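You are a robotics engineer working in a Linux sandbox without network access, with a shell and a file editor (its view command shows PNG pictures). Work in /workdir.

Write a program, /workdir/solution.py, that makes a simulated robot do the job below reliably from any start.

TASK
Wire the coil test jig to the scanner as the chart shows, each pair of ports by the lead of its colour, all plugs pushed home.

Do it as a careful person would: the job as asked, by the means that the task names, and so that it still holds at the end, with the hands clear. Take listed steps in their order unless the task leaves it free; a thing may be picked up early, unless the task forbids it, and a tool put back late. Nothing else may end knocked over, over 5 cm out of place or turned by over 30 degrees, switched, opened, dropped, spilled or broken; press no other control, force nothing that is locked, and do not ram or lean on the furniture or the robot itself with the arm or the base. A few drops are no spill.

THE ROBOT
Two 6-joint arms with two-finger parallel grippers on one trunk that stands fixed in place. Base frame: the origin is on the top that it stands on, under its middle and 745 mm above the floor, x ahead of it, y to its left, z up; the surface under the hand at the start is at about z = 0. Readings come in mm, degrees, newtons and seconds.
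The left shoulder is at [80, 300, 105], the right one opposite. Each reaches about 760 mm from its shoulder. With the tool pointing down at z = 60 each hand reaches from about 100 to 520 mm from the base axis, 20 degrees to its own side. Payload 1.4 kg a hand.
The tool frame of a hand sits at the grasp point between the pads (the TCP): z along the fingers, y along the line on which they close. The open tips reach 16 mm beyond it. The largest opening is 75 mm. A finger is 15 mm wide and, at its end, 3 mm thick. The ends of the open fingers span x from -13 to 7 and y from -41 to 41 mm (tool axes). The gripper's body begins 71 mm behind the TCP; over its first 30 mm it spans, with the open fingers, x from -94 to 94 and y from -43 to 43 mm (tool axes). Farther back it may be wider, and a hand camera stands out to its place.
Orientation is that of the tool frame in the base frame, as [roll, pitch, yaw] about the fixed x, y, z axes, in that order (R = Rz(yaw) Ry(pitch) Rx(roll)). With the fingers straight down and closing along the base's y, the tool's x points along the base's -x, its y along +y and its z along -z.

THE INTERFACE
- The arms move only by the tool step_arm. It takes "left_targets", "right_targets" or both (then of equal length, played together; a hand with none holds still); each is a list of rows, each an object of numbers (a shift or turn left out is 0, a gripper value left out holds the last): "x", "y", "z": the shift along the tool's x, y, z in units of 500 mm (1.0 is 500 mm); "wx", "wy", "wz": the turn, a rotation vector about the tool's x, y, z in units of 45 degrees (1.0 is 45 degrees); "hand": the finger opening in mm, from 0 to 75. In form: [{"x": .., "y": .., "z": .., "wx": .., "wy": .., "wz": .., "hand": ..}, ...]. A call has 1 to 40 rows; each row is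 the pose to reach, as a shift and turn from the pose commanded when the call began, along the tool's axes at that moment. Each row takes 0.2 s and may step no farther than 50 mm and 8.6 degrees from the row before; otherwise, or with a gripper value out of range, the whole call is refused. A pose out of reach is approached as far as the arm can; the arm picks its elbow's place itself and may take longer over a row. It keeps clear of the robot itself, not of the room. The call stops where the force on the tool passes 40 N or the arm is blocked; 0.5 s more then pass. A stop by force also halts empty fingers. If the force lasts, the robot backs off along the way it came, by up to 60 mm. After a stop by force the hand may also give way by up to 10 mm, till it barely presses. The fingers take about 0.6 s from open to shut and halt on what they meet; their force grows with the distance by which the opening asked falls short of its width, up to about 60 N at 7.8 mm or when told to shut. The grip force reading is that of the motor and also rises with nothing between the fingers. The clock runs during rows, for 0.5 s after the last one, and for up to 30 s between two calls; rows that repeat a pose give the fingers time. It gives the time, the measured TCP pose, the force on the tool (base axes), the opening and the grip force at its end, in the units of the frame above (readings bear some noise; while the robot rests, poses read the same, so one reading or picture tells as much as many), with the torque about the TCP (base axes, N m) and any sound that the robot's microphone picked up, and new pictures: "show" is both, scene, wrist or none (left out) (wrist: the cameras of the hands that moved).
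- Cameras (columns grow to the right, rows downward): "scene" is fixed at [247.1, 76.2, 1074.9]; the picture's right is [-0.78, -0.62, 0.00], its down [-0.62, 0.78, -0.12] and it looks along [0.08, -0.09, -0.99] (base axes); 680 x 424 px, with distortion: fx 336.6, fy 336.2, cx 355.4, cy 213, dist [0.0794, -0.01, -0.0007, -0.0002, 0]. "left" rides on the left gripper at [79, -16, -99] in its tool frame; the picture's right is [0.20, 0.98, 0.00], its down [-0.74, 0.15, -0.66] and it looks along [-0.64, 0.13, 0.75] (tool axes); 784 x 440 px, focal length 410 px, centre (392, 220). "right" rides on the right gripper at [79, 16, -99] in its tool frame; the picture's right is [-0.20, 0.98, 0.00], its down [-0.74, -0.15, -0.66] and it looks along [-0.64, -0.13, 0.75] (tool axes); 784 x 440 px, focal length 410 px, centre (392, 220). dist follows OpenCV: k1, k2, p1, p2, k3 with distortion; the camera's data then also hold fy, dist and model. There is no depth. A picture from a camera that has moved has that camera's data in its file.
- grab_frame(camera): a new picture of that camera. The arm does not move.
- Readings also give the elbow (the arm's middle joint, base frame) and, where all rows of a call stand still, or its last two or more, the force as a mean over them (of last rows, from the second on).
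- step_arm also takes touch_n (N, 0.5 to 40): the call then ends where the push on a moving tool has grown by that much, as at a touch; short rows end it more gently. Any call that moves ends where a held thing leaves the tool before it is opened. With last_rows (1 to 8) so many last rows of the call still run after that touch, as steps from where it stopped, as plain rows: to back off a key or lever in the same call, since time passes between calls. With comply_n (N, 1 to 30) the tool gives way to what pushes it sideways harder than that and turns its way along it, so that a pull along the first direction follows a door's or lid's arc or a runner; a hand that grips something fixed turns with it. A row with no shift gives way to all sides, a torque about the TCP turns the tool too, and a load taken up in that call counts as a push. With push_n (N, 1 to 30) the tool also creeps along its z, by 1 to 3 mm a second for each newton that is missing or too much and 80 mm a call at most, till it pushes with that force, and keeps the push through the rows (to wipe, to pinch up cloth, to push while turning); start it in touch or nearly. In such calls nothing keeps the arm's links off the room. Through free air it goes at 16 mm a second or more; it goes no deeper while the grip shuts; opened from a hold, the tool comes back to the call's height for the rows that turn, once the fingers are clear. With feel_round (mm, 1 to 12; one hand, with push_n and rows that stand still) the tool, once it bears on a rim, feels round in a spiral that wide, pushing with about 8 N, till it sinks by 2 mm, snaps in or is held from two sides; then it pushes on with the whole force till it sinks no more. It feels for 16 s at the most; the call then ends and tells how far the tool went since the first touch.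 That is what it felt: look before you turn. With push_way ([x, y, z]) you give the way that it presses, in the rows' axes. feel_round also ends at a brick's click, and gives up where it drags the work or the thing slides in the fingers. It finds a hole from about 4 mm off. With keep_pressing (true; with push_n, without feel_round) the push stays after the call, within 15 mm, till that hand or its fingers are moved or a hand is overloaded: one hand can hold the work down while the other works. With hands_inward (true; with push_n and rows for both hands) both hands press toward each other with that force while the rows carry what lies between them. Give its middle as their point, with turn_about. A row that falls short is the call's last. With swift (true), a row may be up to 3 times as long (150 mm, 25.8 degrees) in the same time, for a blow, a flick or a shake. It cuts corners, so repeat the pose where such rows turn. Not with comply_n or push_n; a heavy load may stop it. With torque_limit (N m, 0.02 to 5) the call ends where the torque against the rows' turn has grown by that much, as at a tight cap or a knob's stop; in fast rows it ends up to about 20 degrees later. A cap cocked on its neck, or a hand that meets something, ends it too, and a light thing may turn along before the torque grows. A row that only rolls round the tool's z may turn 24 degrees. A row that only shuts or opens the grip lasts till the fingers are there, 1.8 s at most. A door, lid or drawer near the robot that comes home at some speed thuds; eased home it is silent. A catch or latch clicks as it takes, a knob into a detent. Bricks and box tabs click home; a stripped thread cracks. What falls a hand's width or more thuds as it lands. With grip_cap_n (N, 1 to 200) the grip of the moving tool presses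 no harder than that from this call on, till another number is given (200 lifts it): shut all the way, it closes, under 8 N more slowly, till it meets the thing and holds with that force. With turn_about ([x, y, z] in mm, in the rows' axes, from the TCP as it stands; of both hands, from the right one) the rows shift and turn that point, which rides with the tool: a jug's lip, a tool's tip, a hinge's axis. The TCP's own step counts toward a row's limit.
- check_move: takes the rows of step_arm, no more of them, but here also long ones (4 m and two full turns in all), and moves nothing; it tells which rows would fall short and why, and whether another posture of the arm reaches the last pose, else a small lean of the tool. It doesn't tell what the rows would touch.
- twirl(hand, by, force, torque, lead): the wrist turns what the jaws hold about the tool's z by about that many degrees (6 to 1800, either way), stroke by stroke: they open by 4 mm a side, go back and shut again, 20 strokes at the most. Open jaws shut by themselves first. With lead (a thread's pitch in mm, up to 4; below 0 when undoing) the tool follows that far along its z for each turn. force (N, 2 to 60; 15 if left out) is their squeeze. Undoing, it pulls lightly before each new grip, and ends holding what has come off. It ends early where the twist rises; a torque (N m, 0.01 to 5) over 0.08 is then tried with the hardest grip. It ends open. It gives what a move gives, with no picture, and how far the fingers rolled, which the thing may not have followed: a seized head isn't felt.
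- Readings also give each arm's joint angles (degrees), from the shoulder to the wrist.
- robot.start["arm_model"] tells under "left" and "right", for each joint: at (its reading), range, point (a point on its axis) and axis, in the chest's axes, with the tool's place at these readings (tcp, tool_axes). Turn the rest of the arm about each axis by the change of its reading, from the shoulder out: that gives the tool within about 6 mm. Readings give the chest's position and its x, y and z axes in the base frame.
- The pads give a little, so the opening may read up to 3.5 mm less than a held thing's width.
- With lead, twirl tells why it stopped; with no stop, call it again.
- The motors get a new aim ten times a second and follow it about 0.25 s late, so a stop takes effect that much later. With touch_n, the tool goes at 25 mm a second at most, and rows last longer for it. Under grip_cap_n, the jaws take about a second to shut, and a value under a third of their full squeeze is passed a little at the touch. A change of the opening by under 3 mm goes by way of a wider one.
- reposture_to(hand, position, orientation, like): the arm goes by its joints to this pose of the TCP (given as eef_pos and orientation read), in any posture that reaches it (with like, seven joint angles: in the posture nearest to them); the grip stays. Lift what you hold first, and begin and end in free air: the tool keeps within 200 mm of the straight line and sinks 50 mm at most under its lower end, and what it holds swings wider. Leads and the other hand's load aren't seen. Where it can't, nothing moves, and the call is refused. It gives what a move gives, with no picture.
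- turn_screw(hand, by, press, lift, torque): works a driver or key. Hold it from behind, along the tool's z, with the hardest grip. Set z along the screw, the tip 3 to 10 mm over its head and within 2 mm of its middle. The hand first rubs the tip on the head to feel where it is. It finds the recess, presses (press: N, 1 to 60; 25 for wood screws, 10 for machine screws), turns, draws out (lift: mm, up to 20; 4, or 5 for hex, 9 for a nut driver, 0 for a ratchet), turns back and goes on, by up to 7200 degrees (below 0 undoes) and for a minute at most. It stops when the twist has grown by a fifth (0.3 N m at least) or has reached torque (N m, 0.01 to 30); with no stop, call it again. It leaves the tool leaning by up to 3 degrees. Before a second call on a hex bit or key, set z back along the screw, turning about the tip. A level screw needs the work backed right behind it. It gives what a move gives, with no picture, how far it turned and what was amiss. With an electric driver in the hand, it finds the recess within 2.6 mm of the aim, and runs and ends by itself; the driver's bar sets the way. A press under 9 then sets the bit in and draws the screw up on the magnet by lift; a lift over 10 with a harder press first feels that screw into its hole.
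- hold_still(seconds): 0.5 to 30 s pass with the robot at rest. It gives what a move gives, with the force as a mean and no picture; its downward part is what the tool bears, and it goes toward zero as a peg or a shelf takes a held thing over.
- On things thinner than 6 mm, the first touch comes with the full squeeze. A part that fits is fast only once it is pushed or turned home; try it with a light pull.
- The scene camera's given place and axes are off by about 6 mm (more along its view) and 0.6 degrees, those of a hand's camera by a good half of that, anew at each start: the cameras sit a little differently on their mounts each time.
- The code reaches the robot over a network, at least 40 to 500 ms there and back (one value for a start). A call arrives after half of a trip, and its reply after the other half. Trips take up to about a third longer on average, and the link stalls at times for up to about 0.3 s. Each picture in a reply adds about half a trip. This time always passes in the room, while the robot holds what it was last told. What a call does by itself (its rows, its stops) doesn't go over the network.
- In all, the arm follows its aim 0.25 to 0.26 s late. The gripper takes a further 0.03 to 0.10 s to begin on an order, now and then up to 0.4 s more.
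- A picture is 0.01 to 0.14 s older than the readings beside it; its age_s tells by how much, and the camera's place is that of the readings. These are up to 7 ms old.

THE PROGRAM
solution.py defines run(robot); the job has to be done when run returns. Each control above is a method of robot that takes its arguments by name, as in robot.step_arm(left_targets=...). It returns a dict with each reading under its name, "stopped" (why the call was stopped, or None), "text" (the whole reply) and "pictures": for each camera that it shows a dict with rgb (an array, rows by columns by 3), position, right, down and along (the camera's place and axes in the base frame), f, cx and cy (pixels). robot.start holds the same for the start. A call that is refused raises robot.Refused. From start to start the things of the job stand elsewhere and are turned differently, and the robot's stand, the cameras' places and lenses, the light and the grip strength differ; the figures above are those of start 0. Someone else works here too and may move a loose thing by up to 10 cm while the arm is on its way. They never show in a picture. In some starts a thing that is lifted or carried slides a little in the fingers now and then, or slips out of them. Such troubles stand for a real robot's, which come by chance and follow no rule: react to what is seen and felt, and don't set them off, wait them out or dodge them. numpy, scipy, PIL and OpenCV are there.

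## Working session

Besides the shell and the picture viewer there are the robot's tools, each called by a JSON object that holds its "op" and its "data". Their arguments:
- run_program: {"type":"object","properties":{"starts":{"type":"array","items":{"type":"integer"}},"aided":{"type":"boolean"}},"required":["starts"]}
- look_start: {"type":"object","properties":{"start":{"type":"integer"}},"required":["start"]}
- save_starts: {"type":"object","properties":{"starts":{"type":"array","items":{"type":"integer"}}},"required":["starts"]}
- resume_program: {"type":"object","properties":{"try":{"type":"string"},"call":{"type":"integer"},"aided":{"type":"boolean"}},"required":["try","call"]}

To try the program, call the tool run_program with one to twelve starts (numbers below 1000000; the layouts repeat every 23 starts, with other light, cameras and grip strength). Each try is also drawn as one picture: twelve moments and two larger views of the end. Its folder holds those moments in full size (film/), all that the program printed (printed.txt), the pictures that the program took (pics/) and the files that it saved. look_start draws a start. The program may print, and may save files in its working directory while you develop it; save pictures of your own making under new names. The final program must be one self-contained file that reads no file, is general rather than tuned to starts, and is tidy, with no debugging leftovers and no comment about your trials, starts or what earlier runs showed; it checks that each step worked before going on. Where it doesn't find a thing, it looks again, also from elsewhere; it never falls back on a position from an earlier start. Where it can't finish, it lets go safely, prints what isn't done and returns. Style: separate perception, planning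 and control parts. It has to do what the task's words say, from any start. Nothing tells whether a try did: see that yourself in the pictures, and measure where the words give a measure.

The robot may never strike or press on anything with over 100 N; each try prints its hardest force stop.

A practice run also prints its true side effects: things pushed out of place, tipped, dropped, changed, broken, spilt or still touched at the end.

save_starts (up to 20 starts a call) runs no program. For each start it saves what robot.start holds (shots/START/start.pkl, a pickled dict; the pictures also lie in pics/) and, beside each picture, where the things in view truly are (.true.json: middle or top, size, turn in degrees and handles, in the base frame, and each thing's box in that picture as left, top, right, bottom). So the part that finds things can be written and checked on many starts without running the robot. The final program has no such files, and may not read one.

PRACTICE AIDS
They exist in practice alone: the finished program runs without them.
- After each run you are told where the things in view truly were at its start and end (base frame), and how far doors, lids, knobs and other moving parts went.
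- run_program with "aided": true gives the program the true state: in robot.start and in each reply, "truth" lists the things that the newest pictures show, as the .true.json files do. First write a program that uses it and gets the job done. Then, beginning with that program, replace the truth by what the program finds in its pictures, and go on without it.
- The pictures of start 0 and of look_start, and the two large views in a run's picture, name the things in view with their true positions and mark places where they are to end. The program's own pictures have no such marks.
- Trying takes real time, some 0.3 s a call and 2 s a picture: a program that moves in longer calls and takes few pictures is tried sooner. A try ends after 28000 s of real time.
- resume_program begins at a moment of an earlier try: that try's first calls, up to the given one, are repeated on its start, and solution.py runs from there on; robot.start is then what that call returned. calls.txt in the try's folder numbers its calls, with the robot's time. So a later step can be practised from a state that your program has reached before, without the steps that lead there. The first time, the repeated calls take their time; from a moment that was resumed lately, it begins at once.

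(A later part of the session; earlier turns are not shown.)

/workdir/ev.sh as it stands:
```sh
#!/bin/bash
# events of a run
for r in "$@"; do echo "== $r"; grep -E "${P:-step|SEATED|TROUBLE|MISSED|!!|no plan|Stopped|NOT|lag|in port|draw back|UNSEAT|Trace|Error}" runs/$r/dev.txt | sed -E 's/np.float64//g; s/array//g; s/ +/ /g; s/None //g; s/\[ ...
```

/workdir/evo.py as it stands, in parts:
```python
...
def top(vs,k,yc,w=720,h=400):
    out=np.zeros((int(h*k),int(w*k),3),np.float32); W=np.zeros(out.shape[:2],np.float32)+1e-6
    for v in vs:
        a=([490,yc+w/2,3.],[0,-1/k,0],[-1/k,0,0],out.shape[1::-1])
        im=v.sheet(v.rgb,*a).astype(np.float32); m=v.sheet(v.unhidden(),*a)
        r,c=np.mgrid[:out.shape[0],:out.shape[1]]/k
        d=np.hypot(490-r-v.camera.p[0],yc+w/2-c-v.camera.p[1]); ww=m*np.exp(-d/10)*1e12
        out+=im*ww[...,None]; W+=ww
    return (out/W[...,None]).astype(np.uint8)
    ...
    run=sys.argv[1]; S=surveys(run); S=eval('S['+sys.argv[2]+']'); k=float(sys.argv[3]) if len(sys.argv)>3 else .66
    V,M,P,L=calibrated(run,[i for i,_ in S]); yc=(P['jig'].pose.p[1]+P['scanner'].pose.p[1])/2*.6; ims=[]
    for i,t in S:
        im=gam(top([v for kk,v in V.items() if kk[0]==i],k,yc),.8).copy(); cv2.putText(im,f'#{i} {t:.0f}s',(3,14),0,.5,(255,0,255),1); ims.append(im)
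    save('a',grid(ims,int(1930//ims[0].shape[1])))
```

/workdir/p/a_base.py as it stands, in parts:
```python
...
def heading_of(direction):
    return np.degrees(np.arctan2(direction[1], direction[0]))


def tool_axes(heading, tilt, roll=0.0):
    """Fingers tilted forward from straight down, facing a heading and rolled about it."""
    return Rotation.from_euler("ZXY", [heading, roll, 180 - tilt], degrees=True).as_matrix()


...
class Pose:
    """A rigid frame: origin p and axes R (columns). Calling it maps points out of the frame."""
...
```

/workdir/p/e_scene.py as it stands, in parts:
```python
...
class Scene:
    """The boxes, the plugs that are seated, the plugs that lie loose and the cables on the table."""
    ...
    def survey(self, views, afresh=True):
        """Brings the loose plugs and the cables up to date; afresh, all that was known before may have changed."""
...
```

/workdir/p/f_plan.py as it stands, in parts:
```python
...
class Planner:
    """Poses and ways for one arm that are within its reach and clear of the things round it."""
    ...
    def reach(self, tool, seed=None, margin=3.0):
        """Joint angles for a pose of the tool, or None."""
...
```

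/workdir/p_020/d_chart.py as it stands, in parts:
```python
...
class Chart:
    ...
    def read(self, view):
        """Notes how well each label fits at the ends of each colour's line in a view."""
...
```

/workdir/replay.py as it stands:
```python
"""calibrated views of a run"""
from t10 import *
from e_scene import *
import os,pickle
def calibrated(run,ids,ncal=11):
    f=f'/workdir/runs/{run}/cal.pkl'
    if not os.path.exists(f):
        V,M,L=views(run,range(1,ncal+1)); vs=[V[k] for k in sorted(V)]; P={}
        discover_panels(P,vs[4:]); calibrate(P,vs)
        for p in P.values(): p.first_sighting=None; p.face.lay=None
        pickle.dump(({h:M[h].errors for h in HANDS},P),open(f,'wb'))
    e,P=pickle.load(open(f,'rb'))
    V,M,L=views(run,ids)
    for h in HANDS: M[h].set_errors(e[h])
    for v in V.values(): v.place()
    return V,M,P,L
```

```bash
cd /workdir; export OMP_NUM_THREADS=1; sed -i 's/|Trace|Error}/|Trace|Error|cable off|pulled}/' ev.sh; W=120 ./ev.sh 021_start3 021_start8 | sed -E 's/\.[0-9]+//g; s/\. / /g; s/\.\]/]/g'
```

```text
== 021_start3
 71 #18 r red [402 -58 5] 81 ('PULL', ([388., -206]), ([-15., -149])) crowd 2
 79 #19 r cable off by -2
 91 #26 r pulled, opening 1
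 104 #30 l red [389 -208 5] 91 (([280., -40]), 30) crowd 0
 128 #40 l TROUBLE a straight move is out of reach
 153 #51 r red [357 -77 5] 69 (([340., -20]), -15) crowd 0
 201 #70 l red [343 -22 5] -10 scanner crowd 0
 235 #91 l SEATED red scanner
 261 #97 r red [399 -187 5] -11 (([340., -20]), -15) crowd 0
 269 #101 r draw back
 307 #116 l red [345 -17 5] 9 jig crowd 0
 342 #139 l SEATED red jig
 353 #142 r yellow [368 -144 6] 59 ('PULL', ([349., -179]), ([-44., -78])) crowd 1
 356 #143 r cable off by 0
 367 #149 r pulled, opening 1
 380 #154 r yellow [333 -225 6] 56 scanner crowd 0
 415 #176 r SEATED yellow scanner
 428 #179 r yellow [332 -152 5] 25 (([360., -80]), -15) crowd 0
 471 #195 l yellow [361 -79 6] -11 jig crowd 0
 503 #216 l MISSED [0 0] False
 520 #229 l SEATED yellow jig
 535 #233 l purple [303 98 5] -72 (([340., -220]), -15) crowd 0
 582 #253 r purple [338 -210 5] -49 scanner crowd 0
 616 #274 r SEATED purple scanner
 628 #277 l purple [325 78 5] -35 jig crowd 0
 637 #281 l draw back
 663 #300 l SEATED purple jig
 678 #304 r black [267 37 6] 103 ('PULL', ([239., -66]), ([-137., -61])) crowd 1
 682 #305 r cable off by -1
 lag 28 True
 692 #311 r pulled, opening 2
 695 #313 r TROUBLE something holds the hand back
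 720 #319 r black [265 43 6] 97 jig crowd 0
 729 #323 r draw back
 732 #325 r TROUBLE another cable is caught in the fingers
 763 #336 r black [332 2 6] 45 jig crowd 0
 772 #340 r draw back
 797 #355 r MISSED [0 0] True
 806 #359 r line 5 tip [-5 0 -1] lean [-0 -0 -0] NOT FOUND
 820 #371 r SEATED black jig
 835 #375 r TROUBLE not there black [258 27 6]
 863 #381 r TROUBLE not there black [426 -309 5]
 879 #385 r black [259 35 5] 138 ('PULL', ([290., 10]), ([93., -76])) crowd 3
 882 #386 r cable off by -3
 894 #393 r pulled, opening 4
 912 #399 r TROUBLE not there black [366 -4 6]
 953 #409 r TROUBLE not there black [351 -202 6]
 1001 #420 l orange [304 -78 6] -83 jig crowd 0
 1036 #442 l SEATED orange jig
 1065 #448 r TROUBLE not there black [432 -329 6]
 1109 #458 l orange [132 24 6] -131 scanner crowd 0
 1158 #487 l SEATED orange scanner
 1199 #497 l green [364 29 5] -82 ('PULL', ([359., 69]), ([-19., 149])) crowd 2
 1202 #498 l cable off by 0
 lag 22 False
 1216 #506 l pulled, opening 1
 1220 #508 l TROUBLE something holds the hand back
 1242 #513 l no plan black [426 -232 6]
 1248 #515 l green [337 124 5] -101 (([280., 140]), 30) crowd 0
 lag 11 True
 lag 55 True
 1267 #524 l TROUBLE something holds the hand back
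 1286 #531 l green [332 112 5] -71 (([320., -40]), 15) crowd 0
 1297 #536 l draw back
 1301 #538 l TROUBLE another cable is caught in the fingers
 lag 13 True
 lag 9 False
 lag 21 False
 lag 55 False
 lag 43 False
 lag 24 False
 lag 60 False
 lag 88 False
 lag 84 False
== 021_start8
 68 #16 r yellow [353 -249 6] 113 ('PULL', ([378., -304]), ([-100., -67])) crowd 1
 76 #17 r cable off by 0
 89 #24 r pulled, opening 0
 107 #29 r yellow [252 -308 6] 124 ('PULL', ([287., -357]), ([90., -7])) crowd 1
 113 #30 r cable off by -6
 125 #36 r pulled, opening 2
 143 #41 r yellow [335 -322 5] 119 ('PULL', ([377., -439]), ([30., -85])) crowd 1
 148 #42 r TROUBLE the cable is not under the fingers
 162 #45 r yellow [335 -322 6] 120 (([260., 60]), -30) crowd 1
 222 #67 l yellow [262 71 5] -25 jig crowd 1
 232 #71 l draw back
 265 #91 l SEATED yellow jig
 282 #94 r yellow [317 -257 6] -113 (([260., -100]), 15) crowd 0
 330 #112 r yellow [261 -100 5] 19 scanner crowd 0
 362 #131 r MISSED [0 0] False
 372 #139 r MISSED [-0 1] False
 400 #156 r MISSED [-1 -1] True
 421 #170 r SEATED yellow scanner
 434 #173 r red [309 -133 5] 119 scanner crowd 0
 474 #194 r SEATED red scanner
 492 #198 l red [309 -107 5] 20 jig crowd 0
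 536 #224 l SEATED red jig
 552 #228 l purple [293 46 6] -93 ('PULL', ([296., 86]), ([71., 132])) crowd 1
 555 #229 l cable off by 0
 570 #237 l pulled, opening 2
 584 #242 l purple [360 142 6] -103 (([200., -20]), -100) crowd 0
 596 #247 l draw back
 632 #261 l purple [188 15 6] -80 (([340., -220]), -15) crowd 0
 642 #265 l draw back
 684 #281 r purple [312 -186 5] -31 scanner crowd 0
 725 #304 r SEATED purple scanner
 740 #308 l purple [236 -104 6] -159 ('PULL', ([275., -96]), ([58., 13])) crowd 4
 744 #309 l cable off by 2
 756 #315 l pulled, opening 2
 772 #320 r purple [287 -73 6] 173 (([300., -220]), -100) crowd 0
 786 #324 r draw back
 821 #335 r purple [289 -207 6] -138 (([240., -240]), -100) crowd 0
 862 #350 r purple [247 -222 5] 169 (([320., -240]), -100) crowd 0
 875 #354 r draw back
 907 #366 r purple [312 -203 5] -156 (([320., -140]), -100) crowd 0
 952 #383 l purple [320 -147 5] -101 jig crowd 0
 996 #409 l SEATED purple jig
 1012 #413 r green [255 65 6] 88 jig crowd 0
 1023 #418 r draw back
 1059 #439 r SEATED green jig
 1075 #443 r green [248 31 5] 102 scanner crowd 0
 1084 #447 r draw back
 1119 #468 r SEATED green scanner
 1130 #471 r orange [255 -252 6] -164 (([220., -220]), -100) crowd 0
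 lag 14 True
 lag 12 False
 1175 #488 l orange [232 -222 6] -89 (([300., -160]), 0) crowd 0
 lag 14 True
 lag 16 False
 1195 #497 l TROUBLE something holds the hand back
 lag 11 True
 1223 #506 r orange [216 -152 6] 123 jig crowd 0
 lag 10 True
 1270 #532 r SEATED orange jig
 1295 #538 l orange [317 24 5] -176 ('PULL', ([357., 0]), ([-53., -140])) crowd 1
 1304 #540 r TROUBLE the cable is not under the fingers
```

```bash
cd /workdir; export OMP_NUM_THREADS=1; python - <<'E'
s=open('evo.py').read()
s=s.replace("calibrated(run,[i for i,_ in S])","calibrated(run,[j for i,_ in S for j in (i-1,i)])").replace("if kk[0]==i]","if kk[0] in (i-1,i)]").replace("ww=m*np.exp(-d/10)*1e12","ww=m*np.exp(-d/6)*1e20")
open('evo.py','w').write(s)
E
python evo.py 021_start8 '0:24' .66
```

```text
(no output)
```

View /workdir/v/a.png

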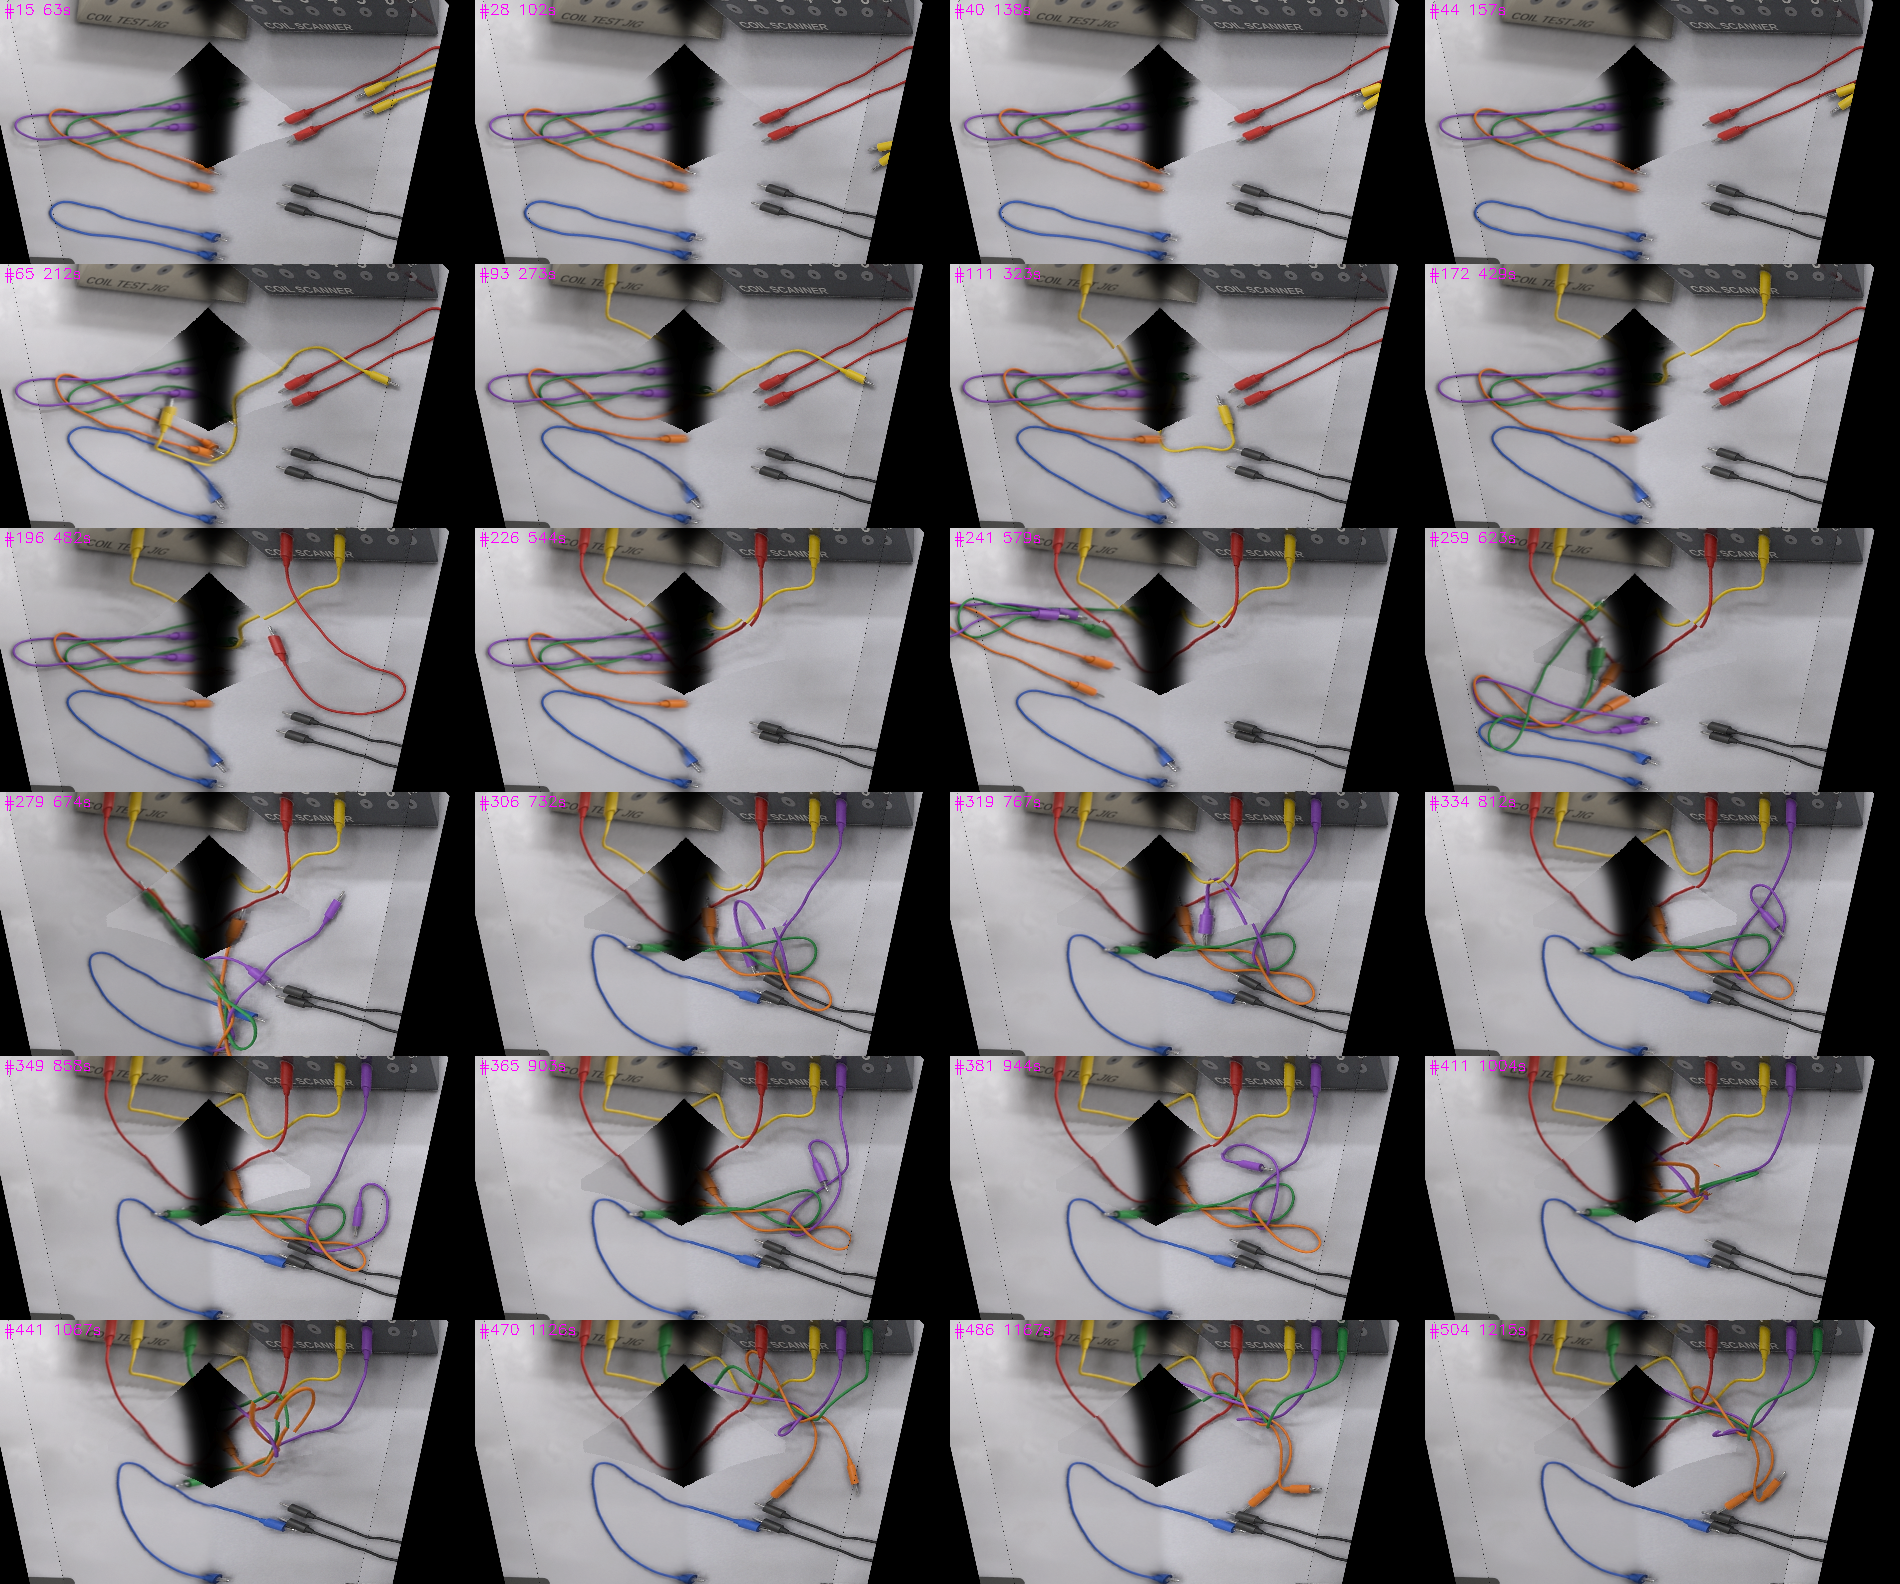

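```bash
cd /workdir; export OMP_NUM_THREADS=1; sed -i 's/ww=m\*np.exp(-d\/6)\*1e20/ww=m*np.exp(-d\/9)*1e18/' evo.py; python evo.py 021_start3 '0:20' .66
```

```text
(no output)
```

View /workdir/v/a.png

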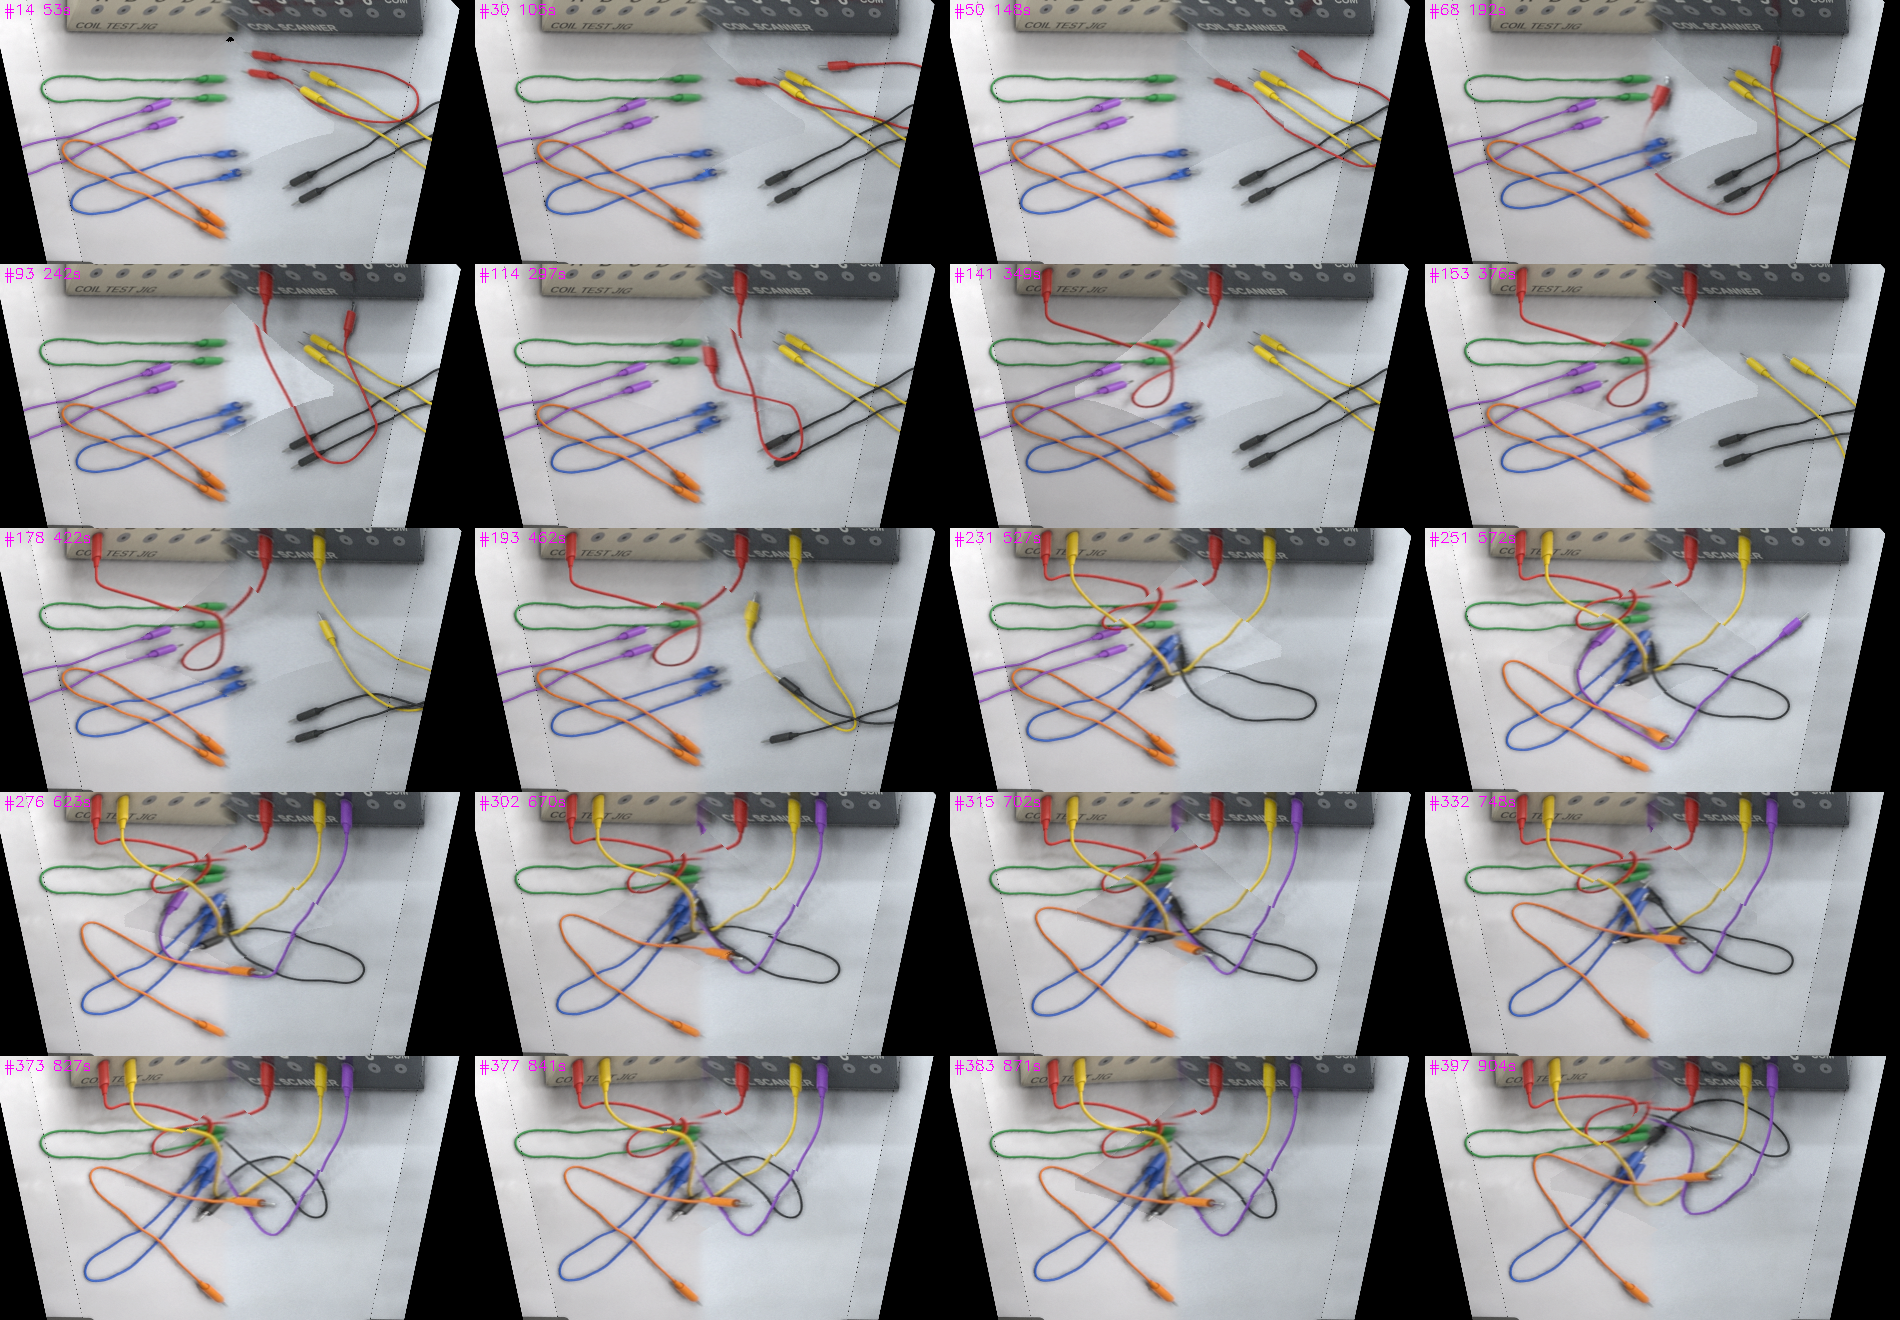

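```bash
cd /workdir; export OMP_NUM_THREADS=1; cp -r p p_021; cat > w21.py <<'E'
from evo import *
from i_job import *
import types
V,M,P=survey(0); sc=Scene(); sc.panels=P
pl=Planner(types.SimpleNamespace(hand='left',model=M['left']),sc); print(M['left'].chain.limits.T)
for x,y in ((330,200),(330,50),(350,-100),(250,100),(200,200),(380,-200),(200,-50)):
    b=heading_of([x-80,y-300]); o=[]
    for z in (200,300,400,500,560,620,680):
        ok=[]
        for t in range(0,151,10):
            tool=Pose((x,y,z),tool_axes(b,t)); q=None
            for seed in ([-b,0,80,0,90,0],[-b,20,90,40,90,0]):
                q=pl.reach(tool,np.array(seed,float))
                if q is not None: break
            if q is not None: ok.append(t)
        o.append(f'{z}:{ok[0]}-{ok[-1]}' if ok else f'{z}:no')
    print((x,y),round(b),' '.join(o))
E
python w21.py
```

```text
[[-148.  -88.    2.  -88.    2. -118.]
 [ 173.  118.  175.   88.  178.  118.]]
(330, 200) -22 200:10-100 300:40-120 400:60-140 500:80-150 560:90-150 620:110-150 680:120-150
(330, 50) -45 200:20-100 300:40-120 400:60-130 500:80-150 560:90-150 620:110-150 680:120-150
(350, -100) -56 200:30-110 300:50-120 400:70-130 500:90-150 560:100-150 620:120-150 680:140-150
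(250, 100) -50 200:10-100 300:40-120 400:60-140 500:80-150 560:90-150 620:110-150 680:120-150
(200, 200) -40 200:20-80 300:40-100 400:60-150 500:80-150 560:90-150 620:100-150 680:100-150
(380, -200) -59 200:50-110 300:70-120 400:80-140 500:100-150 560:120-150 620:no 680:no
(200, -50) -71 200:20-100 300:40-120 400:60-130 500:80-150 560:90-150 620:110-150 680:120-150
```

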